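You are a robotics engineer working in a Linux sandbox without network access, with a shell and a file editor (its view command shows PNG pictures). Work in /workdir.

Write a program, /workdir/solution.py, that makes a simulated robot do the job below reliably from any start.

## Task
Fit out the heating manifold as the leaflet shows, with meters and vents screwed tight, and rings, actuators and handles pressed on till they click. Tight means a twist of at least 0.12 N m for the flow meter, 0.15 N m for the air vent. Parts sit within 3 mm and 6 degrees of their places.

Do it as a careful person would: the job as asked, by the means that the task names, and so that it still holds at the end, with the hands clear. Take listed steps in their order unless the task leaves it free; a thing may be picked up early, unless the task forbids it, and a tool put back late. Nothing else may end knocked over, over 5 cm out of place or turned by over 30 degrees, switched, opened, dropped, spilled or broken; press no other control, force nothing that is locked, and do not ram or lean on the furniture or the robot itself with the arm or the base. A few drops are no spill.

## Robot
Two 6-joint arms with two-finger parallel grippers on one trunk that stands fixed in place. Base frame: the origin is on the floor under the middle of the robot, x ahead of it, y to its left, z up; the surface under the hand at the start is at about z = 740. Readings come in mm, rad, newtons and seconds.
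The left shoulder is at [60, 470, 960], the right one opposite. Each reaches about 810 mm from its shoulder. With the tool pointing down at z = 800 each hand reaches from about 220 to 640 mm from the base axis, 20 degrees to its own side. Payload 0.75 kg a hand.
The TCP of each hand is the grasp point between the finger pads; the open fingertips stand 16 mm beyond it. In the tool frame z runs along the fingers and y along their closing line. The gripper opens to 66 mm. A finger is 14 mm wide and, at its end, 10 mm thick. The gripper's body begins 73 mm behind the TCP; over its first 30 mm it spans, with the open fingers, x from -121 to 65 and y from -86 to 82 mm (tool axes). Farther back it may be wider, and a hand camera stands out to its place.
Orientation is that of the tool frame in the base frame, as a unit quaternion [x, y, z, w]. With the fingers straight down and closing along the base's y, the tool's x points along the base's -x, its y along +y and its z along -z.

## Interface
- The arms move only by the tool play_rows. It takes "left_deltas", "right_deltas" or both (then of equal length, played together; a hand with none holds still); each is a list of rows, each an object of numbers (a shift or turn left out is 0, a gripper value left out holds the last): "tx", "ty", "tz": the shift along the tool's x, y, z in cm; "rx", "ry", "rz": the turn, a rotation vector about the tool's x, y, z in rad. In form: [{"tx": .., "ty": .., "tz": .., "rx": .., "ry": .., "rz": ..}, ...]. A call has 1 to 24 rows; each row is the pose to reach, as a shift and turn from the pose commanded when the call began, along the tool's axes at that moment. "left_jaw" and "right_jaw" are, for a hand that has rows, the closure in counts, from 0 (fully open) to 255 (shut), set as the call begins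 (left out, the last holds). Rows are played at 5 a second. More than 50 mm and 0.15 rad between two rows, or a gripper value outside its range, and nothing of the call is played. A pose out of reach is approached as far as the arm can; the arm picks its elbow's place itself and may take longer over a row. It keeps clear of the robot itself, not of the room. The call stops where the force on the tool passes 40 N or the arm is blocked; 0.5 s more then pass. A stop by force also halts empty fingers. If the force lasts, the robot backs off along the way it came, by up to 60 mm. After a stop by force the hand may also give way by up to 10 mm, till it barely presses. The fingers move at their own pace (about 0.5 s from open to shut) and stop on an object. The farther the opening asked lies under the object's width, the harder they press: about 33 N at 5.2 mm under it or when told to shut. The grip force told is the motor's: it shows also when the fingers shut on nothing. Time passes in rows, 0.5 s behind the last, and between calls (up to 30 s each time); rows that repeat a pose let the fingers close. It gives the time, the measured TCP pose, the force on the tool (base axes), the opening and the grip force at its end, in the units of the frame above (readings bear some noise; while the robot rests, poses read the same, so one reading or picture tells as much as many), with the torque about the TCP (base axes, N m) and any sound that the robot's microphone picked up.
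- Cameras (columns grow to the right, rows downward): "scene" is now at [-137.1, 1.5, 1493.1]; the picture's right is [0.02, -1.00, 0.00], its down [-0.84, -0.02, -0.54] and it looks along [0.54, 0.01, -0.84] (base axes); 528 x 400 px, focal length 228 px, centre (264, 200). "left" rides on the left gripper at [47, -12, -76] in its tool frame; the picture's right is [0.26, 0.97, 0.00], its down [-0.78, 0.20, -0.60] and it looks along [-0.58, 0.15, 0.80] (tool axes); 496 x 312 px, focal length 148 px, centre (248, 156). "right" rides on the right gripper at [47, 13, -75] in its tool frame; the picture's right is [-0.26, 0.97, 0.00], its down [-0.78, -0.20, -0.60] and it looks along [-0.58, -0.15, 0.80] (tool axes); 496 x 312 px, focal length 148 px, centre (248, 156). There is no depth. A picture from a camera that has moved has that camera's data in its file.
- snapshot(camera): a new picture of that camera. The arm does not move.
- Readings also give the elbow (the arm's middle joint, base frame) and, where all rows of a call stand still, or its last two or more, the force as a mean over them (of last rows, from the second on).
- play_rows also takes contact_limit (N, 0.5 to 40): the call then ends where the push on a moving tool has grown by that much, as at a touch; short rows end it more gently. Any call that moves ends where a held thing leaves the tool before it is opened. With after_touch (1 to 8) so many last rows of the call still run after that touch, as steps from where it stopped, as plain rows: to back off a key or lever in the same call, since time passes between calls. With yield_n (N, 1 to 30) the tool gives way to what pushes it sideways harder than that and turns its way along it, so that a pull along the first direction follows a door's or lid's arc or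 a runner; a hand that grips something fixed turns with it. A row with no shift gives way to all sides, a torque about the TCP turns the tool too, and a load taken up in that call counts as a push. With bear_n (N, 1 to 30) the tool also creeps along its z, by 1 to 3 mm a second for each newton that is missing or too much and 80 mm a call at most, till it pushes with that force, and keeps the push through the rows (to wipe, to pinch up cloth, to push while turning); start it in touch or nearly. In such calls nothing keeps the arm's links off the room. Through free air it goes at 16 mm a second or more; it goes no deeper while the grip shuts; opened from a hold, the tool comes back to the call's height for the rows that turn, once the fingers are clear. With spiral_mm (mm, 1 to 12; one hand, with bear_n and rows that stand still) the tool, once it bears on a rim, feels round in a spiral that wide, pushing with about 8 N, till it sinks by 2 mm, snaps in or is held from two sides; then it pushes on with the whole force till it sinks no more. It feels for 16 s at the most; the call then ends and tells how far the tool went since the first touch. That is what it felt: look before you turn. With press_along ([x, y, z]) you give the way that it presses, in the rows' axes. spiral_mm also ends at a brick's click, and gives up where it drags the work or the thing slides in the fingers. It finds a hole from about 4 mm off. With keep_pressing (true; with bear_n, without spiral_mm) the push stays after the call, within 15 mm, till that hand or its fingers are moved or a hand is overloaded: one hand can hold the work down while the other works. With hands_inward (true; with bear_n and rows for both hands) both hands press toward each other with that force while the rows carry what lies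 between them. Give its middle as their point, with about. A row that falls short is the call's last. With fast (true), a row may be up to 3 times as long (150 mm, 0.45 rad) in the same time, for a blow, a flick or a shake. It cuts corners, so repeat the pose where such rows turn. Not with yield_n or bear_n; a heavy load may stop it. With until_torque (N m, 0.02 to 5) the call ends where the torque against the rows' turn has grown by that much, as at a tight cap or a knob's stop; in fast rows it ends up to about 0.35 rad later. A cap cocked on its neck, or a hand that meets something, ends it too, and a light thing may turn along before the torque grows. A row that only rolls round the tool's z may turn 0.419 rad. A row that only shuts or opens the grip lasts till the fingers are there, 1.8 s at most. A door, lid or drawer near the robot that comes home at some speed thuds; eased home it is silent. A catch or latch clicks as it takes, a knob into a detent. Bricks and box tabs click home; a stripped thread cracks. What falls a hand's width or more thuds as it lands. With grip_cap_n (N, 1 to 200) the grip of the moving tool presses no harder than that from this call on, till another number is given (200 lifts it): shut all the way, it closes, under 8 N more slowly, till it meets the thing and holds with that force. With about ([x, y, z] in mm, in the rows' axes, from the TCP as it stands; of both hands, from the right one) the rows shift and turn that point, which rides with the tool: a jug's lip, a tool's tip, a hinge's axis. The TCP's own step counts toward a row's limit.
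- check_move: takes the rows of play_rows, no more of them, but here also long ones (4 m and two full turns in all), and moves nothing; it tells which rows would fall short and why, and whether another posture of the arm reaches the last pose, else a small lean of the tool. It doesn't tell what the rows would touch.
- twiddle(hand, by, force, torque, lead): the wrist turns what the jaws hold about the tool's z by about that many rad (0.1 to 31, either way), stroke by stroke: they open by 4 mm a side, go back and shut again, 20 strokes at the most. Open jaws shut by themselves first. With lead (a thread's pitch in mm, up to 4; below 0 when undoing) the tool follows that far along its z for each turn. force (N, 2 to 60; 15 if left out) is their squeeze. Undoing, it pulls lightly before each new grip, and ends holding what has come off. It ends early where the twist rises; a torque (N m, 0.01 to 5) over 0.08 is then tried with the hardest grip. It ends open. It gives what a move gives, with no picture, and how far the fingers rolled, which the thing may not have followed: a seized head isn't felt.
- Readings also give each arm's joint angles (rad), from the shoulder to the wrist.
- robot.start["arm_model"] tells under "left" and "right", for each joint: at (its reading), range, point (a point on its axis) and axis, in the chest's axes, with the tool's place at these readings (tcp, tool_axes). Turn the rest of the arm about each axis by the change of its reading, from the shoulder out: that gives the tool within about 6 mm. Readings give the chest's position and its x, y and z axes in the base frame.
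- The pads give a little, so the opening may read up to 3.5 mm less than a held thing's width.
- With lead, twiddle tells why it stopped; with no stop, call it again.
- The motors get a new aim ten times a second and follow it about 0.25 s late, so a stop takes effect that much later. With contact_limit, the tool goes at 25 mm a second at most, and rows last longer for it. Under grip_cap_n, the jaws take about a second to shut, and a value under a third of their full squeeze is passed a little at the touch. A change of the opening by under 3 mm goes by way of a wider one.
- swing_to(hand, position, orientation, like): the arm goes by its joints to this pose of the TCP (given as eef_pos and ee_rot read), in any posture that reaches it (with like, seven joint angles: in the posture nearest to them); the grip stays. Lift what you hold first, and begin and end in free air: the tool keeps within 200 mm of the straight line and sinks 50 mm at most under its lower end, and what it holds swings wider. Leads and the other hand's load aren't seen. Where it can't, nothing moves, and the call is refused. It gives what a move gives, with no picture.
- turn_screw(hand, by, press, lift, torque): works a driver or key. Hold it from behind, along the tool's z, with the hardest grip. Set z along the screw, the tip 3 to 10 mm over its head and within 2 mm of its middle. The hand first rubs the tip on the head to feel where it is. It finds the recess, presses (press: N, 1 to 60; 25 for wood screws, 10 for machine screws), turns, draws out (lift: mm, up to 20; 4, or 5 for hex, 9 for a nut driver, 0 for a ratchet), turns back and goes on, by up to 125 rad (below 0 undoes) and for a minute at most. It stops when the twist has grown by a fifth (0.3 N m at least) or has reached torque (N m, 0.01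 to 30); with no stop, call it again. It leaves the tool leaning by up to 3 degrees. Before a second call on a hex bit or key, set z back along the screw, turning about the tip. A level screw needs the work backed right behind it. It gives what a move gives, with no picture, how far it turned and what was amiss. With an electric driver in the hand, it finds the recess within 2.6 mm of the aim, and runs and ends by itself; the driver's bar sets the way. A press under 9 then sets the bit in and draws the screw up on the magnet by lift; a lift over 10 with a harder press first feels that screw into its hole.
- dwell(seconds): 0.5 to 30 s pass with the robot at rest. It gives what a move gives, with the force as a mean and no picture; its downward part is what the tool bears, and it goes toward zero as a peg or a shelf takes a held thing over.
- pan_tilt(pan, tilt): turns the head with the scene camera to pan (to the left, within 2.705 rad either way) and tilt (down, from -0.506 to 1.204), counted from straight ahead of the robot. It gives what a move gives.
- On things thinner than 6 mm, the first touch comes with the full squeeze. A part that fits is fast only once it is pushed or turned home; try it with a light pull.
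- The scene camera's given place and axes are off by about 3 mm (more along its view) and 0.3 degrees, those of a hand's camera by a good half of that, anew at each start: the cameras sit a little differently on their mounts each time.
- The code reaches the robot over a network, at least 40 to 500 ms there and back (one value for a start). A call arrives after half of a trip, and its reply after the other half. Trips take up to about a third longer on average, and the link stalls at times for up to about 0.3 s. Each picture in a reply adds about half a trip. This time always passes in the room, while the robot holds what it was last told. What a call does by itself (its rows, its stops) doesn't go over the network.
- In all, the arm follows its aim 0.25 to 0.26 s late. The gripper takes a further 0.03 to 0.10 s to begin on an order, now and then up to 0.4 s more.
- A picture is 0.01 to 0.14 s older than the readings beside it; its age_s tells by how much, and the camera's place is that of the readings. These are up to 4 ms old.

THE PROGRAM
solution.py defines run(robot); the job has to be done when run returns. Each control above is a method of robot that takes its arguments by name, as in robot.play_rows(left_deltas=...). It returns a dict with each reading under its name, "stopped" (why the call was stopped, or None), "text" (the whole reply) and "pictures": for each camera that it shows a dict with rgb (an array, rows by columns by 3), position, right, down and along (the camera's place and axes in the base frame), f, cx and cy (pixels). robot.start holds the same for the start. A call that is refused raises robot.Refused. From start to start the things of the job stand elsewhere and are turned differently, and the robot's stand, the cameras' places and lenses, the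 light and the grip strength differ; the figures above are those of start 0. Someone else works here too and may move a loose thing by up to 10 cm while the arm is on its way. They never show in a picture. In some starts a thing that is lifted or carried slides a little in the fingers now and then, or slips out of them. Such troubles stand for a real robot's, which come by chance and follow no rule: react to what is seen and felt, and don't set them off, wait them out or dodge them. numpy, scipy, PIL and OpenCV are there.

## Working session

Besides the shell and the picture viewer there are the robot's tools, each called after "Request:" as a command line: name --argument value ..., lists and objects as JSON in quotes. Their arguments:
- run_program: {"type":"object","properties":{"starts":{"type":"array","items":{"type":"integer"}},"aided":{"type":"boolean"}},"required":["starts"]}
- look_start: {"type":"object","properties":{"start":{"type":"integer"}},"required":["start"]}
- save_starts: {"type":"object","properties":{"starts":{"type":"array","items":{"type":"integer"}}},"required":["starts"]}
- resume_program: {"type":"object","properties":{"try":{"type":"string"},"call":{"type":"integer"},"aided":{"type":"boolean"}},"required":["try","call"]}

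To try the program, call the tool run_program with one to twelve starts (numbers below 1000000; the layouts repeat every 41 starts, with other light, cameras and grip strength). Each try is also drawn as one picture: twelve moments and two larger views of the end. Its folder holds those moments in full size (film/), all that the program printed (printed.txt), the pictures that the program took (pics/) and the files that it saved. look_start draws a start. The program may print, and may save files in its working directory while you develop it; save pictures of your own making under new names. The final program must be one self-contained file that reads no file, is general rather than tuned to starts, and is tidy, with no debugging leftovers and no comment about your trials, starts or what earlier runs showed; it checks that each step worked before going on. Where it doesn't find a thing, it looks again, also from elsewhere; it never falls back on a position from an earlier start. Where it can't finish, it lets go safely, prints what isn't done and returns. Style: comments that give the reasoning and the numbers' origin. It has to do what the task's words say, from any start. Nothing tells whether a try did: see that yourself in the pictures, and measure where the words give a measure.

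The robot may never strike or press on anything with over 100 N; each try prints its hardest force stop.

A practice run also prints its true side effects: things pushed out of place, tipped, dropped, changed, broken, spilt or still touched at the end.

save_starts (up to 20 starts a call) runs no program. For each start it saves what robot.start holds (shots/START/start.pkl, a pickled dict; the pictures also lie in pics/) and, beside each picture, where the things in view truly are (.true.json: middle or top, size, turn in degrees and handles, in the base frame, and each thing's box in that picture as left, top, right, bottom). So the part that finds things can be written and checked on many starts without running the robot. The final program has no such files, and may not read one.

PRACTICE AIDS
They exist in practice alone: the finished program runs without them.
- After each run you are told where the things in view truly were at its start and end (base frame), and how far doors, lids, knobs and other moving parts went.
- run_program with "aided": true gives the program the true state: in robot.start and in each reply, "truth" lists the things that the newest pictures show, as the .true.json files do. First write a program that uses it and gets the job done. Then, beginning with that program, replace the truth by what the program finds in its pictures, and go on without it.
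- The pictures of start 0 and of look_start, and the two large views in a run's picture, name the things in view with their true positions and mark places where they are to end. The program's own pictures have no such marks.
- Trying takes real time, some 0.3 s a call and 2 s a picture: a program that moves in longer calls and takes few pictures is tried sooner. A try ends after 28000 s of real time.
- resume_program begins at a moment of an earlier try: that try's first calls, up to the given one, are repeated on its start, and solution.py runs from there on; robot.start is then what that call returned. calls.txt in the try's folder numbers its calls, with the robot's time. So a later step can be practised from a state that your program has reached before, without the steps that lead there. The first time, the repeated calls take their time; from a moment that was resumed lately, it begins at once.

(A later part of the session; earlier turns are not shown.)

```bash
cd /workdir; cat src/d_kit.py src/e_net.py; cat devrun.py
```

```text
from c_calib import *  # DEV

# ---------------------------------------------------------------- the kit's shapes
#
# All sizes were measured in the hand cameras' pictures. A solid is the 32 corners of a prism.

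def post(radius, low, high, at=(0.0, 0.0)):
    """An upright cylinder."""
    rim = radius * heading(np.arange(16) * np.pi / 8) + [*at, 0]
    return np.vstack([rim + low * EZ, rim + high * EZ])


def block(xs, ys, zs):
    """A box between two x, two y and two z."""
    return np.tile([[x, y, z] for x in xs for y in ys for z in zs], (4, 1)).astype(float)


class Kind:
    """A kind of loose part. Its frame sits at its middle, z from foot to top, y along a handle's wings.

    stack: its sections as (radius, from, to), measured from the foot; for a handle, half its
    thickness and half its span take the radius' place.
    holds: heights above the foot at which the fingers may take it, the best first.
    rests: tilts (degrees) at which it stays on a table, each with how little use that is for fitting it.
    """

    def __init__(self, index, name, stack, holds, rests):
        self.index, self.name, self.holds, self.rests = index, name, holds, rests
        self.winged = len(stack[0]) == 4
        self.length = max(section[-1] for section in stack)
        self.stack = np.array(stack, float)
        self.stack[:, -2:] -= self.length / 2
        self.solids = np.array([block((-s[0], s[0]), (-s[1], s[1]), s[2:]) if self.winged else post(*s)
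                                for s in self.stack])
        self.points = np.unique(self.solids.reshape(-1, 3), axis=0)
        self.radius = norm(self.points[:, :2]).max()
        steps = 2 if self.winged else 36
        self.symmetries = pose(np.zeros(3), turn(np.arange(steps)[:, None] * 2 * np.pi / steps * EZ))

    def lowest(self, rotation):
        """How far its lowest point lies under its middle."""
        return -(rotation[..., 2, :] @ self.points.T).min(-1)


HANDLE_STACK = [(6.5, 7.5, 0, 17), (4, 26, 7, 21)]
METER = Kind(0, "flow meter", [(9.5, 0, 13.5), (13, 13.5, 21), (9.75, 21, 36), (7, 36, 72)], (48, 56, 66, 30, 17, 3), {0: 0, 95: 2})
RING = Kind(1, "lock ring", [(14.5, 0, 13)], (6.5, 9), {0: 0})
INSERT = Kind(2, "valve insert", [(9.3, 0, 13.5), (11.4, 13.5, 23), (5, 23, 31)], (17, 20), {0: 0, 81: 2})
ACTUATOR = Kind(3, "actuator", [(19.5, 0, 52.5)], (36, 24), {0: 0, 90: 2, 180: 4})
VENT = Kind(4, "air vent", [(7.75, 0, 12.5), (11, 12.5, 21), (15.2, 21, 59), (4.25, 59, 67)], (40, 52, 27), {0: 0.3, 87: 2})
THERMOMETER = Kind(5, "thermometer", [(4.25, 0, 21.5), (19, 21.5, 34)], (27, 30, 9), {0: 0.8, 56: 0.8, 90: 2, 180: 4})
BLUE_HANDLE = Kind(6, "blue handle", HANDLE_STACK, (12, 8, 16), {0: 0, 90: 2, 180: 4})
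RED_HANDLE = Kind(7, "red handle", HANDLE_STACK, (12, 8, 16), {0: 0, 90: 2, 180: 4})
CAP = Kind(8, "inlet cap", [(19, 0, 20)], (10, 13), {0: 0, 90: 0.5, 180: 4})
KINDS = [METER, RING, INSERT, ACTUATOR, VENT, THERMOMETER, BLUE_HANDLE, RED_HANDLE, CAP]

# What else the nets know, numbered on from the kinds: the tops of the manifold's ports, wells and
# stems, its two ends, the board's sleeves, small packs, and a foot corner of a standing leaflet.
PORT, WELL, STEM, INLET, PLUG, SLEEVE, PACK, CORNER = range(9, 17)
CLASSES = 17

# The manifold's frame lies on the table under the middle ports. x runs along the bars, away from
# the inlets; the blue bar lies at y = -48 and z = 60, the red one at y = 48 and z = 80.
BLUE_BAR, RED_BAR = BARS = np.array([[0, -48.0, 60], [0, 48.0, 80]])
LOOPS = (50, 0, -50)

# Each bar's features as (class, place along the bar, top above its axis, radius).
BAR_FEATURES = ([(PORT, x, 34, 14.5) for x in LOOPS] + [(PORT, 100, 34, 12), (WELL, -100, 42, 9),
                (STEM, -153, 41, 4), (INLET, -194, 0, 0), (PLUG, 127, 0, 0)])
MANIFOLD_MARKS = [(mark, bar + [x, 0, top]) for bar in BARS for mark, x, top, _ in BAR_FEATURES]
MANIFOLD_SOLIDS = np.array(
    [post(radius, 0, bar[2] + top, (x, bar[1])) for bar in BARS for _, x, top, radius in BAR_FEATURES if radius]
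    + [post(9, 0, bar[2] + 32, (-153, bar[1])) for bar in BARS]
    + [block(xs, bar[1] + np.array([-r, r]), (0, bar[2] + r)) for bar in BARS
       for xs, r in (((-194, -177), 16.5), ((-177, 130), 21))]
    + [block((x - 14, x + 14), (-96, 96), (0, 7)) for x in (-85, 85)])

# The kit's board has its frame on the table under its middle. Sleeves as (x, y, radius, top).
BOARD_HALF = np.array([132.5, 170.0])
BOARD_HEIGHT = 14.0
SLEEVES = ([(x, y, 13.5, 30) for x in (36, -32) for y in (134, 76.5, 19)]
           + [(104, y, 12, 30) for y in (-76, -139.5)] + [(36, y, 8.5, 37) for y in (-55, -129)])
BOARD_MARKS = [(SLEEVE, np.array([x, y, top])) for x, y, _, top in SLEEVES]
BOARD_SOLIDS = np.array([block(*np.outer(BOARD_HALF, [-1, 1]), (0, BOARD_HEIGHT))]
                        + [post(radius, 0, top, (x, y)) for x, y, radius, top in SLEEVES])

# A leaflet is a tent card, 420 wide, 193 deep and 265 high: here a stair that encloses it, with x
# along its foot from a corner and y toward its back.
LEAFLET_SOLIDS = np.array([block((-5, 425), (96.5 * z / 265 - 14, 200), (0, z + 8)) for z in np.linspace(20, 265, 13)])


class Seat:
    """A part's place on the manifold.

    middle: where the part's middle ends up. entry: the length over which it slides in a close fit.
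    guide: the length before that over which it passes loosely over something.
    thread: the last part of the entry, which is covered by screwing. torque: what counts as tight.
    """

    def __init__(self, kind, bar, along, height, entry, guide=0.0, clicks=False, thread=0.0, torque=0.0):
        self.kind, self.entry, self.guide = kind, entry, guide
        self.clicks, self.thread, self.torque = clicks, thread, torque
        self.name = "%s on the %s bar at %d" % (kind.name, "red" if bar[1] > 0 else "blue", along)
        self.middle = bar + [along, 0, height]
        # Caps point out of the inlets; the others stand upright, handles in line with their bar.
        self.local = pose(self.middle, turn(-np.pi / 2 * EY if kind is CAP else np.pi / 2 * EZ))
        self.filled = False      # a part sits here
        self.done = False        # ... and is clicked in or screwed tight


def leaflet_steps():
    """The seats in the leaflet's order."""
    return ([Seat(METER, RED_BAR, x, 56, 14, thread=5, torque=0.12) for x in LOOPS]
            + [Seat(RING, RED_BAR, x, 48, 14.5, guide=36, clicks=True) for x in LOOPS]
            + [Seat(INSERT, BLUE_BAR, x, 36, 13.5) for x in LOOPS]
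            + [Seat(ACTUATOR, BLUE_BAR, x, 52, 9, guide=17, clicks=True) for x in LOOPS]
            + [Seat(VENT, bar, 100, 54, 13.5, thread=4, torque=0.15) for bar in BARS[::-1]]
            + [Seat(THERMOMETER, bar, -100, 38, 21) for bar in BARS[::-1]]
            + [Seat(kind, bar, -153, 41, 10.5, clicks=True) for kind, bar in zip((BLUE_HANDLE, RED_HANDLE), BARS)]
            + [Seat(CAP, bar, -187.5, 0, 16.5) for bar in BARS[::-1]])
from d_kit import *  # DEV

# ---------------------------------------------------------------- finding things in a picture
#
# Two small convolutional nets, trained on pictures of the kit, do the seeing: the finder proposes
# where things are, and the refiner corrects a guessed pose from a cut-out around it.

class Net:
    """A layer (weights, biases) folds square cells into one; (weights, biases, weights) is a residual block."""

    def __init__(self, layers):
        self.layers = layers

    def __call__(self, pictures, conditions):
        x = pictures.astype(np.float32) * np.float32(4 / 255) - np.float32(1.8)
        for weights, biases, *back in self.layers:
            count, rows, columns, depth = x.shape
            side = round((len(weights) / depth) ** 0.5)
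            if back:
                padded = np.pad(x, ((0, 0), (side // 2,) * 2, (side // 2,) * 2, (0, 0)))
                cells = np.lib.stride_tricks.sliding_window_view(padded, (side, side), (1, 2)).transpose(0, 1, 2, 4, 5, 3)
            else:
                cells = x.reshape(count, rows // side, side, columns // side, side, depth).swapaxes(2, 3)
            y = (cells.reshape(-1, len(weights)) @ weights).reshape(*cells.shape[:3], -1)
            y += (conditions.astype(np.float32) @ biases)[:, None, None]
            x = x + (np.maximum(y, 0).reshape(-1, y.shape[3]) @ back[0]).reshape(x.shape) if back else y
        return x


def chart_rays(points, distance):
    """Rays (in the chart's axes) through points of a stereographic chart, given in pixels from its middle.

    This projection keeps shapes, so a part looks alike anywhere in the wide picture; things at
    the given distance get one pixel a millimetre.
    """
    p = points / (2 * distance)
    stretch = 1 + p[..., :1] ** 2 + p[..., 1:] ** 2
    return np.concatenate([2 * p, 2 - stretch], -1) / stretch


def chart(view, axes, distance, points):
    """The picture redrawn at these points of a chart about the ray axes[:, 2]."""
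    rays = chart_rays(points, np.float32(distance)) @ (axes.T @ view.camera[:3, :3]).astype(np.float32)
    source = rays[..., :2] / np.maximum(rays[..., 2:], 0.05) * np.float32(view.f) + view.centre.astype(np.float32)
    return cv2.remap(view.rgb, source, None, cv2.INTER_LINEAR)


def pixel_grid(corner, size):
    return np.dstack(np.meshgrid(*(np.arange(n, dtype=np.float32) + np.float32(c) for c, n in zip(corner, size))))


def is_winged(mark):
    return (mark == BLUE_HANDLE.index) | (mark == RED_HANDLE.index)


class Sighting:
    """A pose of a thing of class mark. weight and axis_weight are the inverse covariances of middle and axis."""

    def __init__(self, mark, middle, axis=EZ, wing=EY, spread=10.0, axis_spread=1.0):
        self.mark, self.middle, self.axis, self.wing = mark, middle, axis, wing
        self.weight, self.axis_weight = np.eye(3) / spread ** 2, np.eye(3) / axis_spread ** 2
        self.seen = 0.0          # how sure the refiner is that the thing is there
        self.blur = 0.0          # how unsure it is of the pose, for choosing between two readings


class Eyes:
    # Pixels a millimetre in the refiner's cut-out, so that each class about fills it.
    ZOOM = np.array([0.76, 1.6, 1.5, 0.88, 0.8, 1.15, 1.02, 1.02, 1.25, 1.3, 1.5, 1.5, 1.0, 1.0, 1.3, 0.6, 0.7])
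    CUT_OUT = pixel_grid((-31.5, -31.5), (64, 64))

    def __init__(self):
        self.finder, self.refiner = map(Net, unpack_nets())

    def propose(self, view):
        """Rough poses of whatever the picture shows within 55 degrees of straight down."""
        axes, distance = np.diag([1.0, -1.0, -1.0]), 1.1 * (view.eye[2] - TABLE_Z - 35)
        rays = view.rays(pixel_grid((0, 0), np.array(view.rgb.shape[1::-1]) // 8 + 1) * 8).reshape(-1, 3) @ axes
        rays = rays[rays[:, 2] > np.cos(55 * DEG)]
        if len(rays) < 100:
            return []
        points = 2 * distance * rays[:, :2] / (1 + rays[:, 2:])
        points = pixel_grid(points.min(0), (np.ptp(points, axis=0) // 8 + 2) * 8)
        out = self.finder(chart(view, axes, distance, points)[None], np.ones((1, 1)))[0]
        # For each cell of 8 x 8 pixels and each class: evidence, shift, scale, axis, doubled wing angle.
        out = out.reshape(*out.shape[:2], CLASSES, 9)
        evidence = np.ascontiguousarray(out[..., 0])
        found = []
        for row, column, mark in np.argwhere((evidence > -1.5) & (evidence == cv2.dilate(evidence, np.ones((3, 3))))):
            o = out[row, column, mark].astype(float)
            ray = chart_rays(points[8 * row, 8 * column] + 3.5 + 8 * o[1:3], distance)
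            local, half = axes @ swing(EZ, ray), np.arctan2(o[8], o[7]) / 2
            wing, sight = local @ heading(half), axes @ ray
            found.append(Sighting(mark, view.eye + sight * distance * 2 / (1 + ray[2]) * np.exp(-o[3] / 5),
                                  unit(local @ o[4:7]), unit(wing - sight * wing[2] / sight[2])))
        return found

    def refine(self, view, guesses, rounds=2):
        """Corrected sightings, one for each guess."""
        for _ in range(rounds):
            guesses = [better for first in range(0, len(guesses), 8) for better in self.correct(view, guesses[first:first + 8])]
        return guesses

    def correct(self, view, guesses):
        """One round. Each cut-out is turned so that the guessed axis points up, and is also read mirrored."""
        pictures, conditions, charts = [], [], []
        for guess in guesses:
            ray, distance, mark = unit(guess.middle - view.eye), norm(guess.middle - view.eye), guess.mark
            axis = -guess.axis if mark == RING.index and guess.axis @ ray > 0 else guess.axis
            down = unit((np.cross(ray, guess.wing) if is_winged(mark) else ray * (axis @ ray) - axis) + 1e-6 * square_to(ray))
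            down = -down if down @ axis > 0 else down
            axes = np.column_stack([np.cross(down, ray), down, ray])
            picture = chart(view, axes, distance * self.ZOOM[mark], self.CUT_OUT)
            a, w = axis @ axes, guess.wing @ axes * is_winged(mark)
            w = -w if w[0] < 0 else w
            for mirror in (1, -1):
                condition = np.zeros(3 * CLASSES + 4)
                condition[mark:3 * CLASSES:CLASSES] = 1, a[1], a[2]
                condition[-4:] = mirror * a[0], w[0], mirror * w[2], 100 / distance - 0.6
                pictures.append(picture[:, ::mirror])
                conditions.append(condition)
            charts.append((axes, distance, a, w))
        out = self.refiner(np.array(pictures), np.array(conditions)).reshape(len(guesses), 2, -1).astype(float)
        # Outputs: evidence, shift (in 4 pixels), log range (in 1/12), change of axis and of wing
        # (in 1/4), and the log spreads of shift, range, axis across the ray and axis along it.
        out[:, 1, [1, 4, 8, 9]] *= -1
        better = []
        for guess, (axes, distance, a, w), o in zip(guesses, charts, out.mean(1)):
            zoom, mark = self.ZOOM[guess.mark], guess.mark
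            distance_now = distance * np.exp(np.clip(o[3] / 12, -0.3, 0.3))
            s = Sighting(mark, view.eye + axes @ chart_rays(4 * o[1:3], distance * zoom) * distance_now, guess.axis)
            if not PORT <= mark <= PACK:
                s.axis = unit(axes @ (a + o[4:7] / 4))
            if is_winged(mark):
                s.wing = unit(axes @ (w + o[7:10] / 4))
            # The calibration leaves 0.3 mm and 0.15 degrees, on top of what the net expects of itself.
            spread = np.exp(np.clip(o[10:] - 1.5, -5, 2))
            across = np.hypot(3 * spread[0] / zoom, 0.3 + 0.0025 * distance)
            s.weight = axes / np.array([across, across, distance * np.hypot(spread[1] / 9, 0.012)]) ** 2 @ axes.T
            s.axis_weight = axes / np.hypot(spread[[2, 2, 3]] / 4, 0.02) ** 2 @ axes.T
            s.seen, s.blur = 1 / (1 + np.exp(-np.clip(o[0], -20, 20))), o[10:].sum()
            better.append(s)
        return better


def unpack_nets():  # DEV
    import pickle, os  # DEV
    return [pickle.load(open('/workdir/ml/' + n, 'rb')) for n in os.environ.get('NETS', 'D.pkl,F.pkl').split(',')]  # DEV
"""practice wrapper: logs, records pictures with the truth, checkpoints"""
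import os; os.environ['OMP_NUM_THREADS']=os.environ['OPENBLAS_NUM_THREADS']='1'
from dev import *
import a_base,b_arm,c_calib,d_kit,e_net,f_scene,g_plan,h_work,i_job,traceback,copy
from i_job import *
cv2.setNumThreads(1)
NAMES=['flow meter','lock ring','valve insert','valve actuator','air vent','dial thermometer','blue wing handle','red wing handle','inlet cap']
class S: robot=None; job=None; pics=0; board=None; known=[]; off=np.zeros(3)
def dnote(*w): log('[%d p%d t%.0f c%.0f]'%(S.robot.n,S.pics,S.robot.last['clock'],time.process_time()),*w)
for m in (a_base,b_arm,c_calib,d_kit,e_net,f_scene,g_plan,h_work,i_job): m.note=dnote
_look=Arm.look
def look(a):
    v=_look(a); v.truth=S.robot.truth; sc=S.job.scene; S.pics+=1; v.number=S.pics
    with open('views.pkl','ab') as f: pickle.dump(dict(png=cv2.imencode('.png',v.rgb)[1],f=v.f,q=v.q,side=a.side,opening=a.opening,truth=v.truth,call=S.robot.n,tag='near' if sc.located else 'survey',
        held=a.load and (a.load.kind.index,a.load.gripped,a.load.pose),filled=[s.filled+s.done for s in sc.seats],manifold=copy.copy(sc.manifold.state),boardstate=copy.copy(sc.board.state),
        things=[(t.mark,t.pose,t.belief) for t in sc.things if t.kind]),f)
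    return v
Arm.look=look
def truth_propose(eyes,v):
    out=[]; T=list(v.truth)
    if not S.job.scene.located:
        B=pose([S.board[0]-.5,S.board[1],740]); M=B@pose([0,-437,0],turn(-np.pi/2*EZ))
        out+=[Sighting(m,apply(F,[p])[0]) for F,ms in((B,BOARD_MARKS),(M,MANIFOLD_MARKS)) for m,p in ms]
    for t in T:
        c=np.array(t['centre'],float)
        if t['name'] in NAMES:
            k=NAMES.index(t['name']); w=heading(np.array(t['yaw']*DEG)); a=t['tilt']*DEG
            if t['tilt']<8 or t['tilt']>172: out.append(Sighting(k,c,EZ*np.sign(np.cos(a)),w))
            elif k in(6,7): out+=[Sighting(k,c,R@EZ,R@w) for R in [turn(heading(np.array(t['yaw']*DEG+np.pi/2*j))*a) for j in range(4)]]
            else: out+=[Sighting(k,c,heading(z)*np.sin(a)+EZ*np.cos(a)) for z in np.arange(6)*np.pi/3]
        elif 'pack' in t['name']: out.append(Sighting(PACK,c))
    if S.leaflet:
        t=S.leaflet; a=t['yaw']*DEG; e,b=heading(np.array(a)),heading(np.array(a+np.pi/2)); out.append(Sighting(CORNER,np.array(t['centre'])*[1,1,0]-e*210-b*96.5+740*EZ,e))
    return [s for s in out if v.shows(s.middle,450)]
def checkpoint(job):
    sc=job.scene; os.makedirs('ck',exist_ok=True)
    st=dict(arms=[(a.shoulder,a.mount,a.unknowns,a.command,a.command_known,a.jaw,a in job.parked) for a in job.arms],seats=[(s.filled,s.done) for s in sc.seats],fix=[(f.state,f.weight) for f in(sc.manifold,sc.board)],edge=sc.table_edge,
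            things=[{k:v for k,v in t.__dict__.items() if k not in('scene','kind')} for t in sc.things],board=S.board,leaflet=S.leaflet)
    pickle.dump(st,open('ck/%d.pkl'%S.robot.n,'wb'))
def restore(job,path):
    st=pickle.load(open(path,'rb')); sc=job.scene; S.board,S.leaflet=st['board'],st['leaflet']
    for a,(sh,m,u,c,k,j,p) in zip(job.arms,st['arms']):
        a.shoulder,a.mount=sh,m; a.calibrate(u); a.read(S.robot.start); a.command,a.command_known,a.jaw=c,k,j
        if p: job.parked.add(a)
    for s,(f,d) in zip(sc.seats,st['seats']): s.filled,s.done=f,d
    for f,(s,w) in zip((sc.manifold,sc.board),st['fix']): f.state,f.weight=s,w
    sc.table_edge=st['edge']
    for d in st['things']: t=Thing.__new__(Thing); t.__dict__.update(d); t.scene=sc; t.kind=KINDS[t.mark] if t.mark<PORT else None; sc.things.append(t)
def truth_of(kind,p):
    c=[t for t in S.robot.truth or [] if t['name']==NAMES[kind.index]]
    return min(c,key=lambda t:norm(t['centre']-p)) if c else None
Rec.yaw=lambda r,kind,arm:(lambda t:t and (t['yaw'],t['centre'][2]))(truth_of(kind,arm.tool[:3,3]))
def tell(tag,arm):
    if not arm.load: return
    p=(arm.tool@arm.load.pose); t=truth_of(arm.load.kind,p[:3,3]); ch=arm.load.pose[:3,3]-arm.load.gripped[:3,3]
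    dnote('  ',tag,'w %.1f'%arm.opening,'slid',ch[[0,2]].round(1),'%.1f'%(apart(arm.load.pose,arm.load.gripped)[1]/DEG),*(('true-est',(t['centre']-p[:3,3]).round(1),'tilt',t['tilt'],'%.0f'%(angle(p[:3,2],EZ)/DEG)) if t else ()))
class DevJob(Job):
    def advance(s,seat,n):
        checkpoint(s)
        if S.robot.n>S.limit or s.scene.seats.index(seat)>=S.seats: raise SystemExit
        super().advance(seat,n)
        if seat.done:
            p=s.scene.seat_pose(seat)[:3,3]; t=truth_of(seat.kind,p); dnote('DONE',seat.name,*(((t['centre']-p).round(1),t['tilt']) if t else ()))
    def survey(s):
        if S.resume: return restore(s,S.resume)
        super().survey(); sc=s.scene; pickle.dump([(a.shoulder,a.mount,a.unknowns) for a in s.arms],open('cal.pkl','wb'))
        dnote('board',sc.board.state,'manifold',sc.manifold.state,'edge',sc.table_edge,'parts',[len(sc.parts(k)) for k in KINDS],'weak',[(t.mark,t.middle.round().tolist(),round(t.belief,1)) for t in sc.things if t.belief<2],'corner',[(t.middle.round().tolist(),t.axis.round(2).tolist()) for t in sc.things if t.mark==CORNER])
    def aim(s,arm,view):
        super().aim(arm,view); tell('aim marks %d %s'%(s.scene.manifold_marks_seen,s.scene.manifold.state*[1,1,57.3]),arm)
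    def let_go(s,arm,o): tell('release',arm); super().let_go(arm,o)
def go(robot,resume=None,limit=4000,seats=99,cheat=False):
    t0=time.time(); robot=S.robot=Rec(robot); S.resume,S.limit,S.seats=resume,limit,seats; T=robot.truth or []
    S.board=next((t['centre'] for t in T if t['name']=='manifold kit board'),None); S.leaflet=next((t for t in T if t['name']=='manifold leaflet'),None)
    if resume: robot.start['pictures']=None; init=Arm.__init__
    if cheat: Eyes.propose=truth_propose
    try:
        if resume:
            def arm_init(a,r,side): a.robot,a.side,a.jaw,a.load,a.clicked=r,side,0,None,False; Kinematics.__init__(a,side,[0,0,0],np.eye(4))
            Arm.__init__=arm_init
        job=S.job=DevJob(robot)
        if not resume:
            if T: robot.pan_tilt(pan=2.5,tilt=0.0); robot.snapshot(camera='scene')
            robot.pan_tilt(pan=-.35,tilt=.8)
            if cheat and (S.board is None or S.leaflet is None):
                for t in json_truth(): S.board=t['centre'] if t['name']=='manifold kit board' else S.board; S.leaflet=t if t['name']=='manifold leaflet' else S.leaflet
        job.work()
    except SystemExit: pass
    except Exception: log(traceback.format_exc())
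    dnote('END real %.0f s; not done:'%(time.time()-t0),[s.name for s in S.job.scene.seats if not s.done][:2])
def json_truth():
    s=int(os.getcwd().split('start')[-1]); s=100+(s-100)%41; D=pickle.load(open('/workdir/data/A%d.pkl'%s,'rb')); return D['first']+[t for v in D['views'] for t in v['truth']]
```

```bash
cd /workdir; for s in 120; do echo == $s; grep -v twist runs/025_start$s/log.txt | cut -c1-150 | tail -n +60 | uniq -f4 -c | head -30; done; for s in 107 110; do echo == $s; grep -v twist runs/025_start$s/log.txt | cut -c1-150 | grep -v "aim marks" | uniq -f4 -c | head -48; done
```

```text
== 120
      1 [589 p87 t1003 c42] valve insert on the blue bar at -50: right arm takes the valve insert at [404. -34. 770.]
      1 [601 p90 t1019 c42]    aim marks 2 [ 506.52 -337.85  270.13] w 21.5 slid [-0.8  0.6] 0.3 true-est [-5.5 -4.9 -0.1] tilt 0 1
      1 [603 p91 t1021 c42] the manifold isn't where it was
      1 [605 p92 t1022 c42]    aim marks 2 [ 506.17 -337.74  270.23] w 21.5 slid [-0.8  0.4] 0.2 true-est [-5.3 -5.  -0.2] tilt 1 1
      1 [607 p93 t1024 c42] the manifold isn't where it was
      1 [612 p94 t1034 c43]    release w 21.5 slid [-0.7  0.7] 0.4 true-est [-2.7 -4.   0.9] tilt 0 0
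      1 [614 p94 t1036 c43] valve insert on the blue bar at -50: right arm takes the valve insert at [404. -34. 770.]
      1 [627 p97 t1054 c43]    aim marks 2 [ 506.4  -337.84  270.1 ] w 21.2 slid [-1.   0.8] 0.3 true-est [-4.9 -4.7  0.5] tilt 0 1
      1 [629 p98 t1056 c43] the manifold isn't where it was
      1 [631 p99 t1057 c43]    aim marks 2 [ 506.07 -337.54  270.21] w 21.2 slid [-0.9  0.5] 0.1 true-est [-5.7 -5.2  0. ] tilt 1 1
      1 [633 p100 t1059 c43] the manifold isn't where it was
      1 [638 p101 t1069 c44]    release w 21.2 slid [-0.7  0.8] 0.4 true-est [-2.9 -4.1  0.7] tilt 1 0
      1 [640 p101 t1072 c44] valve insert on the blue bar at -50: right arm takes the valve insert at [404. -34. 770.]
      2 [651 p103 t1085 c44] there is no room for the hand
      1 [655 p104 t1091 c45]    release w 21.6 slid [-0.8  0.6] 0.6 true-est [-2.3 -4.8  0.2] tilt 1 0
      1 [657 p104 t1094 c45] valve insert on the blue bar at -50: right arm takes the valve insert at [404. -34. 770.]
      1 [670 p107 t1111 c45]    aim marks 2 [ 506.73 -337.89  270.11] w 21.6 slid [-1.1  0.7] 0.1 true-est [-5.4 -5.6 -0.1] tilt 0 0
      1 [672 p108 t1113 c45] the manifold isn't where it was
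      1 [674 p109 t1114 c45]    aim marks 2 [ 506.46 -337.77  270.1 ] w 21.6 slid [-1.1  0.7] 0.1 true-est [-5.  -5.4  0.1] tilt 0 0
      1 [676 p110 t1116 c45] the manifold isn't where it was
      1 [681 p111 t1126 c46]    release w 21.6 slid [-0.8  0.6] 0.6 true-est [-1.6 -4.7  0.1] tilt 1 0
      1 [683 p111 t1129 c46] valve insert on the blue bar at -50: right arm takes the valve insert at [404. -34. 770.]
      2 [695 p113 t1143 c46] there is no room for the hand
      1 [699 p114 t1150 c47]    release w 21.4 slid [0.3 1.2] 0.7 true-est [-2.6 -5.   1.6] tilt 0 1
      1 [701 p114 t1152 c47] valve insert on the blue bar at -50: right arm takes the valve insert at [404. -34. 770.]
      1 [714 p117 t1170 c47]    aim marks 2 [ 506.55 -337.88  270.09] w 21.4 slid [-0.9  0.6] 0.3 true-est [-4.7 -5.2 -0.2] tilt 0 0
      1 [716 p118 t1172 c47] the manifold isn't where it was
      1 [718 p119 t1174 c48]    aim marks 2 [ 506.48 -337.87  270.09] w 21.4 slid [-1.   0.6] 0.2 true-est [-5.  -4.8  0.1] tilt 0 0
      1 [720 p120 t1176 c48] the manifold isn't where it was
      1 [725 p121 t1185 c48]    release w 21.4 slid [-0.5  0.8] 0.5 true-est [-2.1 -4.4  0.6] tilt 1 0
== 107
      1 [74 p32 t127 c12] calibration: 2398 pairs agree, to 0.50 mm
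      1 [74 p32 t127 c18] board [505.71 103.14   0.  ] manifold [ 507.25 -334.64    4.72] edge 307.0 parts [3, 3, 3, 3, 2, 2, 1, 2, 2] weak [(15, [576.0, 449.
      1 [74 p32 t127 c21] flow meter on the red bar at 50: right arm takes the flow meter at [345. -70. 776.]
      1 [94 p36 t175 c22]    release w 13.7 slid [0.1 0.3] 1.1 true-est [-5.1 -7.2  0.3] tilt 0 0
      1 [136 p37 t249 c22] DONE flow meter on the red bar at 50 [-5.6 -7.9  0. ] 0
      1 [136 p37 t249 c25] flow meter on the red bar at 0: right arm takes the flow meter at [443. 165. 790.]
      1 [161 p41 t301 c25]    release w 13.7 slid [-0.8 -0.3] 0.8 true-est [-6.5 -7.6 -0. ] tilt 0 2
      1 [209 p42 t386 c26] DONE flow meter on the red bar at 0 [-6.4 -8.4  0. ] 0
      1 [209 p42 t386 c27] flow meter on the red bar at -50: left arm takes the flow meter at [375. 305. 776.]
      1 [226 p45 t417 c28]    release w 13.6 slid [-0.2  0.1] 0.5 true-est [-4.  -6.6  0.3] tilt 0 0
      1 [228 p45 t420 c28] flow meter on the red bar at -50: right arm takes the flow meter at [412.   6. 790.]
      1 [250 p49 t457 c29]    release w 13.7 slid [0.1 8. ] 9.4 true-est [-7.5 -9.5  3.4] tilt 7 0
      1 [295 p50 t535 c29] DONE flow meter on the red bar at -50 [-5.8 -7.5  0. ] 0
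      1 [295 p50 t535 c30] lock ring on the red bar at 50: right arm takes the lock ring at [363.  41. 754.]
      1 [298 p51 t544 c30] there is no room for the hand
      1 [300 p52 t545 c31] lock ring on the red bar at 50: right arm takes the lock ring at [363.  40. 751.]
      1 [328 p56 t592 c31]    release w 28.9 slid [ 0.3 -0.7] 2.3 true-est [-5.2 -7.5 -1.2] tilt 3 0
      1 [330 p56 t595 c31] DONE lock ring on the red bar at 50 [-5.1 -7.5  0. ] 0
      1 [330 p56 t595 c32] lock ring on the red bar at 0: left arm takes the lock ring at [507. 317. 747.]
      1 [346 p59 t624 c33]    release w 28.6 slid [-0.6 -0.9] 1.7 true-est [-4.3 -6.8  0.6] tilt 2 0
      1 [348 p59 t627 c33] lock ring on the red bar at 0: right arm takes the lock ring at [412.   6. 760.]
      1 [374 p63 t670 c34]    release w 28.3 slid [ 0.2 -0.4] 1.2 true-est [-4.6 -7.1 -0.9] tilt 1 0
      1 [376 p63 t673 c34] DONE lock ring on the red bar at 0 [-6.  -7.4  0. ] 0
     15 [379 p64 t681 c34] no lock ring could be got at
      1 [1336 p404 t2887 c84] END real 1592 s; not done: ['lock ring on the red bar at -50', 'valve insert on the blue bar at 50']
== 110
      1 [74 p32 t146 c11] calibration: 2383 pairs agree, to 0.45 mm
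      1 [74 p32 t146 c17] board [503.63  94.76   0.  ] manifold [ 503.73 -342.76    4.71] edge 307.0 parts [3, 3, 3, 3, 2, 2, 1, 1, 2] weak [] corner [([677.0
      1 [74 p32 t146 c21] flow meter on the red bar at 50: right arm takes the flow meter at [344. 196. 776.]
      1 [104 p36 t217 c21]    release w 13.9 slid [-0.1 -0. ] 0.2 true-est [-2.3  0.3 -0.5] tilt 0 0
      1 [148 p37 t307 c21] DONE flow meter on the red bar at 50 [-2.6  0.5  0. ] 0
      1 [148 p37 t307 c24] flow meter on the red bar at 0: left arm takes the flow meter at [542. 307. 776.]
      1 [164 p40 t343 c25]    release w 13.4 slid [-0.4 -0.2] 0.5 true-est [-3.1  1.  -0.2] tilt 0 0
      1 [166 p40 t347 c27] flow meter on the red bar at 0: right arm takes the flow meter at [416.  -2. 790.]
      1 [190 p44 t394 c28]    release w 13.9 slid [-1.5  4.6] 10.7 true-est [-6.9 -0.4  2.6] tilt 10 0
     15 [195 p45 t405 c28] the flow meter on the red bar at 0 isn't seen in its port
      1 [253 p73 t471 c31] END real 342 s; not done: ['flow meter on the red bar at 0', 'flow meter on the red bar at -50']
```

```bash
cd /workdir; for s in 124 118; do echo == $s; grep -v twist runs/025_start$s/log.txt | cut -c1-130 | grep -v "aim marks" | grep -v release| uniq -f4 -c | tail -n +3 | head -90; done
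```

```text
== 124
      1 [74 p32 t129 c21] flow meter on the red bar at 50: right arm takes the flow meter at [294. 154. 776.]
      1 [81 p34 t160 c22] the fingers met something on their way to the flow meter
      1 [84 p35 t163 c26] flow meter on the red bar at 50: right arm takes the flow meter at [295. 155. 776.]
      1 [157 p40 t284 c27] DONE flow meter on the red bar at 50 [ 0.3 -1.6  0. ] 0
      1 [157 p40 t284 c30] flow meter on the red bar at 0: left arm takes the flow meter at [537. 365. 776.]
      1 [178 p43 t325 c32] flow meter on the red bar at 0: right arm takes the flow meter at [344. -54. 776.]
      1 [251 p48 t450 c33] DONE flow meter on the red bar at 0 [ 0.6 -0.8  0. ] 0
      1 [251 p48 t450 c34] flow meter on the red bar at -50: left arm takes the flow meter at [414. 255. 792.]
      1 [272 p51 t490 c35] flow meter on the red bar at -50: right arm takes the flow meter at [344. -54. 776.]
      1 [342 p56 t608 c36] DONE flow meter on the red bar at -50 [ 0.6 -0.4  0. ] 0
      1 [342 p56 t608 c37] lock ring on the red bar at 50: right arm takes the lock ring at [352. 101. 761.]
      1 [371 p60 t652 c38] DONE lock ring on the red bar at 50 [ 1.  -0.4  0. ] 0
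      1 [371 p60 t652 c38] lock ring on the red bar at 0: right arm takes the lock ring at [448.  43. 760.]
      1 [401 p64 t698 c39] DONE lock ring on the red bar at 0 [-0.2 -1.2  0. ] 0
      1 [401 p64 t698 c40] lock ring on the red bar at -50: left arm takes the lock ring at [424. 379. 747.]
      1 [423 p67 t735 c40] lock ring on the red bar at -50: right arm takes the lock ring at [376. 102. 760.]
      1 [452 p71 t785 c41] DONE lock ring on the red bar at -50 [ 0.3 -0.8  0. ] 0
      1 [452 p71 t785 c42] valve insert on the blue bar at 50: right arm takes the valve insert at [290.  73. 756.]
      2 [469 p73 t812 c43] there is no room for the hand
      1 [476 p74 t826 c44] valve insert on the blue bar at 50: right arm takes the valve insert at [344. -54. 756.]
      2 [491 p76 t846 c45] there is no room for the hand
      1 [497 p77 t855 c46] valve insert on the blue bar at 50: right arm takes the valve insert at [344. -54. 756.]
      1 [529 p81 t911 c47] DONE valve insert on the blue bar at 50 [ 0.2 -0.3  0. ] 0
      1 [529 p81 t911 c48] valve insert on the blue bar at 0: left arm takes the valve insert at [476. 126. 770.]
      1 [555 p84 t954 c49] valve insert on the blue bar at 0: right arm takes the valve insert at [348.   6. 770.]
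      1 [584 p88 t1000 c50] DONE valve insert on the blue bar at 0 [-0.4 -0.9  0. ] 0
      1 [584 p88 t1000 c50] valve insert on the blue bar at -50: left arm takes the valve insert at [495. 397. 751.]
      1 [605 p91 t1038 c51] valve insert on the blue bar at -50: right arm takes the valve insert at [352.  42. 770.]
      2 [622 p93 t1069 c51] there is no room for the hand
      1 [628 p94 t1079 c52] valve insert on the blue bar at -50: right arm takes the valve insert at [344. -54. 756.]
      2 [648 p98 t1105 c52] the manifold isn't where it was
      1 [657 p100 t1122 c53] valve insert on the blue bar at -50: right arm takes the valve insert at [344. -54. 756.]
      2 [676 p102 t1151 c53] there is no room for the hand
      1 [682 p103 t1160 c53] valve insert on the blue bar at -50: right arm takes the valve insert at [344. -54. 756.]
      1 [706 p107 t1192 c54] DONE valve insert on the blue bar at -50 [-0.1  0.1  0. ] 0
      1 [706 p107 t1192 c56] actuator on the blue bar at 50: left arm takes the actuator at [349. 220. 781.]
      1 [727 p110 t1229 c58] actuator on the blue bar at 50: right arm takes the actuator at [352.  46. 780.]
      1 [760 p114 t1281 c59] DONE actuator on the blue bar at 50 [ 0.4 -0.6  0. ] 0
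      1 [760 p114 t1281 c60] actuator on the blue bar at 0: left arm takes the actuator at [638. 308. 766.]
      1 [784 p117 t1322 c61] actuator on the blue bar at 0: right arm takes the actuator at [344. -54. 766.]
      1 [812 p121 t1368 c62] DONE actuator on the blue bar at 0 [-0.2 -0.2  0. ] 0
      1 [812 p121 t1368 c62] actuator on the blue bar at -50: left arm takes the actuator at [614. 203. 766.]
      1 [835 p124 t1406 c63] actuator on the blue bar at -50: right arm takes the actuator at [352.  46. 780.]
      1 [864 p128 t1452 c63] DONE actuator on the blue bar at -50 [-0.1 -0.5  0. ] 0
      1 [864 p128 t1452 c64] air vent on the red bar at 100: right arm takes the air vent at [296. -31. 775.]
      1 [932 p133 t1558 c65] DONE air vent on the red bar at 100 [-1.6 -1.8  0. ] 0
      1 [932 p133 t1558 c65] air vent on the blue bar at 100: right arm takes the air vent at [552. -41. 774.]
      1 [942 p135 t1574 c65] the fingers met something on their way to the air vent
      1 [945 p136 t1577 c65] air vent on the blue bar at 100: right arm takes the air vent at [553. -40. 774.]
      1 [1038 p141 t1707 c66] DONE air vent on the blue bar at 100 [-2.6 -0.7  0. ] 0
      1 [1038 p141 t1707 c67] thermometer on the red bar at -100: right arm takes the thermometer at [550.  54. 771.]
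      1 [1067 p145 t1759 c67] DONE thermometer on the red bar at -100 [ 0.2 -0.7  0. ] 0
      1 [1067 p145 t1759 c68] thermometer on the blue bar at -100: left arm takes the thermometer at [545. 267. 771.]
      1 [1079 p147 t1781 c68] the fingers met something on their way to the thermometer
      1 [1082 p148 t1784 c69] thermometer on the blue bar at -100: left arm takes the thermometer at [545. 267. 771.]
      1 [1092 p150 t1797 c69] the fingers met something on their way to the thermometer
      1 [1095 p151 t1800 c70] thermometer on the blue bar at -100: left arm takes the thermometer at [545. 267. 771.]
      1 [1130 p155 t1861 c70] DONE thermometer on the blue bar at -100 [0.4 0.7 0. ] 0
      1 [1130 p155 t1861 c71] blue handle on the blue bar at -153: left arm takes the blue handle at [297. 321. 751.]
      1 [1145 p159 t1888 c71] the manifold isn't where it was
      1 [1147 p160 t1890 c71] there is no room for the hand
      1 [1154 p161 t1906 c72] blue handle on the blue bar at -153: left arm takes the blue handle at [380. 378. 750.]
      1 [1163 p163 t1924 c72] a nudge was stopped: stopped in row 3 (left hand): the force on the tool passed its limit at 45 N (the readi
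      1 [1167 p164 t1928 c73] blue handle on the blue bar at -153: left arm takes the blue handle at [382. 376. 750.]
      1 [1195 p168 t1969 c74] DONE blue handle on the blue bar at -153 [-0.4  1.4  0. ] 0
      1 [1195 p168 t1969 c74] red handle on the red bar at -153: right arm takes the red handle at [394.  31. 764.]
      1 [1228 p172 t2019 c74] DONE red handle on the red bar at -153 [ 0.3 -0.3  0. ] 0
      1 [1228 p172 t2019 c74] inlet cap on the red bar at -187: left arm takes the inlet cap at [412. -45. 751.]
      2 [1246 p174 t2048 c75] there is no room for the hand
      2 [1259 p177 t2075 c78] no inlet cap could be got at
      1 [1329 p205 t2230 c84] inlet cap on the red bar at -187: left arm takes the inlet cap at [382. 377. 750.]
      1 [1361 p209 t2295 c84] the inlet cap on the red bar at -187 stuck 10 mm short
      1 [1377 p211 t2325 c84] DONE inlet cap on the red bar at -187 [ 4.9 -4.5  0. ] 90
      1 [1377 p211 t2325 c84] inlet cap on the blue bar at -187: left arm takes the inlet cap at [466. 257. 764.]
      2 [1393 p214 t2353 c85] the manifold isn't where it was
      1 [1402 p216 t2372 c85] inlet cap on the blue bar at -187: left arm takes the inlet cap at [380. 378. 750.]
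      1 [1430 p220 t2429 c86] DONE inlet cap on the blue bar at -187 [ 1.8 -1.8  0. ] 90
      1 [1432 p220 t2436 c86] END real 1784 s; not done: []
== 118
      1 [74 p32 t130 c23] flow meter on the red bar at 50: right arm takes the flow meter at [564. -11. 790.]
      1 [142 p37 t263 c24] DONE flow meter on the red bar at 50 [-3.  3.  0.] 0
      1 [142 p37 t263 c27] flow meter on the red bar at 0: left arm takes the flow meter at [613. 263. 776.]
      1 [164 p40 t305 c29] flow meter on the red bar at 0: right arm takes the flow meter at [356. -22. 790.]
      1 [231 p45 t424 c30] DONE flow meter on the red bar at 0 [-2.6  3.   0. ] 0
      1 [231 p45 t424 c32] flow meter on the red bar at -50: left arm takes the flow meter at [308. 303. 776.]
      1 [249 p48 t459 c33] flow meter on the red bar at -50: right arm takes the flow meter at [356. -22. 790.]
      1 [337 p53 t595 c34] the fingers missed the flow meter on the red bar at -50
      1 [358 p55 t619 c34] DONE flow meter on the red bar at -50 [-2.2  3.4  0. ] 0
      1 [358 p55 t619 c35] lock ring on the red bar at 50: right arm takes the lock ring at [360. -73. 761.]
      1 [384 p59 t661 c36] DONE lock ring on the red bar at 50 [-2.6  3.3  0. ] 0
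      1 [384 p59 t661 c36] lock ring on the red bar at 0: right arm takes the lock ring at [469.  91. 760.]
      1 [415 p63 t710 c37] DONE lock ring on the red bar at 0 [-2.   3.6  0. ] 0
      1 [415 p63 t710 c38] lock ring on the red bar at -50: left arm takes the lock ring at [530. 278. 747.]
      1 [436 p66 t748 c39] lock ring on the red bar at -50: right arm takes the lock ring at [364. -34. 760.]
      1 [467 p70 t801 c40] DONE lock ring on the red bar at -50 [-2.6  3.6  0. ] 0
      1 [467 p70 t801 c41] valve insert on the blue bar at 50: left arm takes the valve insert at [374. 208. 770.]
      1 [490 p73 t841 c43] valve insert on the blue bar at 50: right arm takes the valve insert at [364. -34. 770.]
      1 [514 p77 t883 c44] DONE valve insert on the blue bar at 50 [-2.6  3.2  0. ] 0
      1 [514 p77 t883 c45] valve insert on the blue bar at 0: right arm takes the valve insert at [467.  10. 769.]
      1 [536 p80 t918 c46] valve insert on the blue bar at 0: right arm takes the valve insert at [400. -38. 770.]
      1 [558 p84 t949 c47] DONE valve insert on the blue bar at 0 [-3.5  2.9  0. ] 0
      1 [558 p84 t949 c48] valve insert on the blue bar at -50: left arm takes the valve insert at [309. 239. 756.]
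      1 [579 p87 t987 c48] valve insert on the blue bar at -50: right arm takes the valve insert at [364. -34. 770.]
      2 [601 p91 t1023 c49] the manifold isn't where it was
      1 [612 p94 t1040 c49] valve insert on the blue bar at -50: right arm takes the valve insert at [400. -38. 770.]
      1 [637 p98 t1073 c50] DONE valve insert on the blue bar at -50 [-2.8  3.   0. ] 0
      1 [637 p98 t1073 c51] actuator on the blue bar at 50: right arm takes the actuator at [460. -64. 780.]
      1 [663 p102 t1113 c52] DONE actuator on the blue bar at 50 [-2.7  3.1  0. ] 0
      1 [663 p102 t1113 c53] actuator on the blue bar at 0: left arm takes the actuator at [571. 216. 780.]
      1 [683 p105 t1146 c54] actuator on the blue bar at 0: right arm takes the actuator at [364. -34. 780.]
      1 [714 p109 t1196 c55] DONE actuator on the blue bar at 0 [-2.2  4.   0. ] 0
      1 [714 p109 t1196 c55] actuator on the blue bar at -50: left arm takes the actuator at [651. 154. 766.]
      1 [739 p112 t1241 c56] actuator on the blue bar at -50: right arm takes the actuator at [436. -30. 780.]
      1 [768 p116 t1287 c57] DONE actuator on the blue bar at -50 [-2.7  3.5  0. ] 0
      1 [768 p116 t1287 c57] air vent on the red bar at 100: right arm takes the air vent at [296.  50. 774.]
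      1 [840 p121 t1407 c58] DONE air vent on the red bar at 100 [-2.2  3.4  0. ] 0
      1 [840 p121 t1407 c58] air vent on the blue bar at 100: right arm takes the air vent at [302. 133. 774.]
      1 [931 p126 t1542 c59] DONE air vent on the blue bar at 100 [-2.1  3.3  0. ] 0
      1 [931 p126 t1542 c60] thermometer on the red bar at -100: right arm takes the thermometer at [399. 129. 771.]
      1 [962 p130 t1593 c61] DONE thermometer on the red bar at -100 [-2.9  4.1  0. ] 0
      1 [962 p130 t1593 c61] thermometer on the blue bar at -100: left arm takes the thermometer at [489. 170. 771.]
      1 [984 p133 t1630 c62] thermometer on the blue bar at -100: right arm takes the thermometer at [364. -34. 771.]
      1 [1012 p137 t1674 c62] DONE thermometer on the blue bar at -100 [-3.7  2.8  0. ] 0
     15 [1015 p138 t1681 c63] no blue handle could be got at
      1 [1880 p478 t3584 c101] END real 2237 s; not done: ['blue handle on the blue bar at -153', 'red handle on the red bar at -153']
```

```bash
cd /workdir; grep -E "twist|DONE (flow|air)|missed" runs/025_start118/log.txt | cut -c1-170 | sed -e 's/stopped in row.*torque[^(]*/TQ /' | awk '{ $1=$2=$3=$4=""; print}' | cut -c1-110 | awk 'NR<=95'
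```

```text
    twist 2.69 0.04 None 22.8 (128.0, 880.0)
    twist 5.37 0.06 None 23.0 (-26.0, 879.0)
    twist 8.06 0.06 None 22.5 (180.0, 879.0)
    twist 10.74 0.01 None 23.5 (27.0, 878.0)
    twist 13.43 0.05 None 23.2 (-127.0, 877.0)
    twist 16.11 0.04 None 23.1 (79.0, 877.0)
    twist 18.71 -0.18 TQ (-70.0, 876.0)
    twist 18.8 0.26 None 23.1 (-73.0, 876.0)
    twist 18.91 0.19 None 23.1 (-73.0, 876.0)
    twist 19.03 0.23 None 23.1 (-73.0, 876.0)
    DONE flow meter on the red bar at 50 [-3. 3. 0.] 0
    twist 2.69 0.04 None 23.1 (22.0, 880.0)
    twist 5.37 0.03 None 22.9 (-131.0, 879.0)
    twist 8.06 0.03 None 22.9 (77.0, 879.0)
    twist 10.75 0.05 None 22.9 (-77.0, 878.0)
    twist 13.44 0.08 None 22.9 (129.0, 877.0)
    twist 16.13 0.02 None 22.8 (-25.0, 877.0)
    twist 18.7 -0.16 TQ (-169.0, 876.0)
    twist 18.8 0.2 None 23.3 (-175.0, 876.0)
    twist 18.9 0.23 None 22.4 (-175.0, 876.0)
    twist 19.03 0.24 None 22.4 (-178.0, 876.0)
    DONE flow meter on the red bar at 0 [-2.6 3. 0. ] 0
    twist 2.69 0.07 None 23.2 (-37.0, 880.0)
    twist 5.37 0.04 None 22.7 (170.0, 879.0)
    twist 8.06 0.11 None 23.5 (19.0, 879.0)
    twist 10.75 0.09 None 22.9 (-135.0, 878.0)
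    twist 13.44 0.06 None 22.8 (72.0, 878.0)
    twist 16.12 0.09 None 22.9 (-81.0, 877.0)
    twist 18.81 0.2 None 23.2 (132.0, 876.0)
    twist 18.91 0.2 None 22.8 (126.0, 876.0)
    twist 19.03 0.23 None 22.8 (120.0, 876.0)
    twist 19.15 0.27 None 22.9 (115.0, 876.0)
    twist 19.28 0.21 None 23.2 (115.0, 876.0)
    twist 19.4 0.23 None 23.2 (115.0, 876.0)
    twist 19.51 0.26 None 22.7 (115.0, 876.0)
    twist 19.63 0.21 None 22.6 (115.0, 876.0)
    twist 19.75 0.22 None 23.3 (115.0, 876.0)
    twist 19.87 0.27 None 22.8 (115.0, 876.0)
    twist 19.99 0.22 None 22.5 (115.0, 876.0)
    twist 20.11 0.2 None 22.6 (115.0, 876.0)
    twist 20.23 0.18 None 22.6 (115.0, 876.0)
    twist 20.35 0.16 None 22.8 (115.0, 877.0)
    twist 20.47 0.16 None 23.2 (115.0, 877.0)
    twist 20.59 0.12 None 17.6 (115.0, 877.0)
    twist 20.64 -0.03 stopped in row 1 (right hand): the held thing left the tool; the commanded pose is now t
    twist 20.75 0.07 None 17.6 (115.0, 876.0)
    twist 21.5 0.2 None 18.1 (115.0, 876.0)
    the fingers missed the flow meter on the red bar at -50
    twist 0.07 -0.23 TQ (119.0, 876.0)
    twist 0.18 0.2 None 23.2 (119.0, 876.0)
    twist 0.3 0.3 None 22.9 (117.0, 876.0)
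    twist 0.43 0.21 None 23.5 (117.0, 876.0)
    DONE flow meter on the red bar at -50 [-2.2 3.4 0. ] 0
    twist 2.69 0.02 None 23.2 (-156.0, 879.0)
    twist 5.38 0.06 None 23.0 (49.0, 877.0)
    twist 8.07 0.07 None 22.7 (-104.0, 877.0)
    twist 10.76 0.04 None 23.1 (102.0, 876.0)
    twist 13.44 0.04 None 23.2 (-51.0, 876.0)
    twist 16.13 0.03 None 23.7 (156.0, 875.0)
    twist 18.82 0.04 None 23.4 (2.0, 874.0)
    twist 21.39 -0.23 TQ (-146.0, 874.0
    twist 21.5 0.33 None 22.8 (-152.0, 874.0)
    twist 21.59 0.38 None 23.0 (-157.0, 874.0)
    DONE air vent on the red bar at 100 [-2.2 3.4 0. ] 0
    twist 1.48 0.04 None 22.9 (-94.0, 858.0)
    twist 2.97 0.04 None 22.9 (-178.0, 857.0)
    twist 4.45 0.05 None 22.8 (96.0, 857.0)
    twist 5.93 0.04 None 23.0 (11.0, 857.0)
    twist 7.41 0.08 None 23.5 (-73.0, 856.0)
    twist 8.9 0.07 None 23.1 (-158.0, 856.0)
    twist 10.38 0.02 None 23.3 (116.0, 856.0)
    twist 11.87 0.07 None 23.3 (31.0, 855.0)
    twist 13.36 0.07 None 23.7 (-54.0, 855.0)
    twist 14.84 0.05 None 22.8 (-138.0, 855.0)
    twist 16.32 0.05 None 23.0 (137.0, 854.0)
    twist 17.81 0.03 None 22.8 (51.0, 854.0)
    twist 18.65 -0.22 TQ (3.0, 854.0)
    twist 18.75 0.3 None 22.3 (-2.0, 854.0)
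    twist 18.87 0.33 None 22.8 (-9.0, 854.0)
    twist 18.99 0.26 None 23.1 (-9.0, 854.0)
    DONE air vent on the blue bar at 100 [-2.1 3.3 0. ] 0
```

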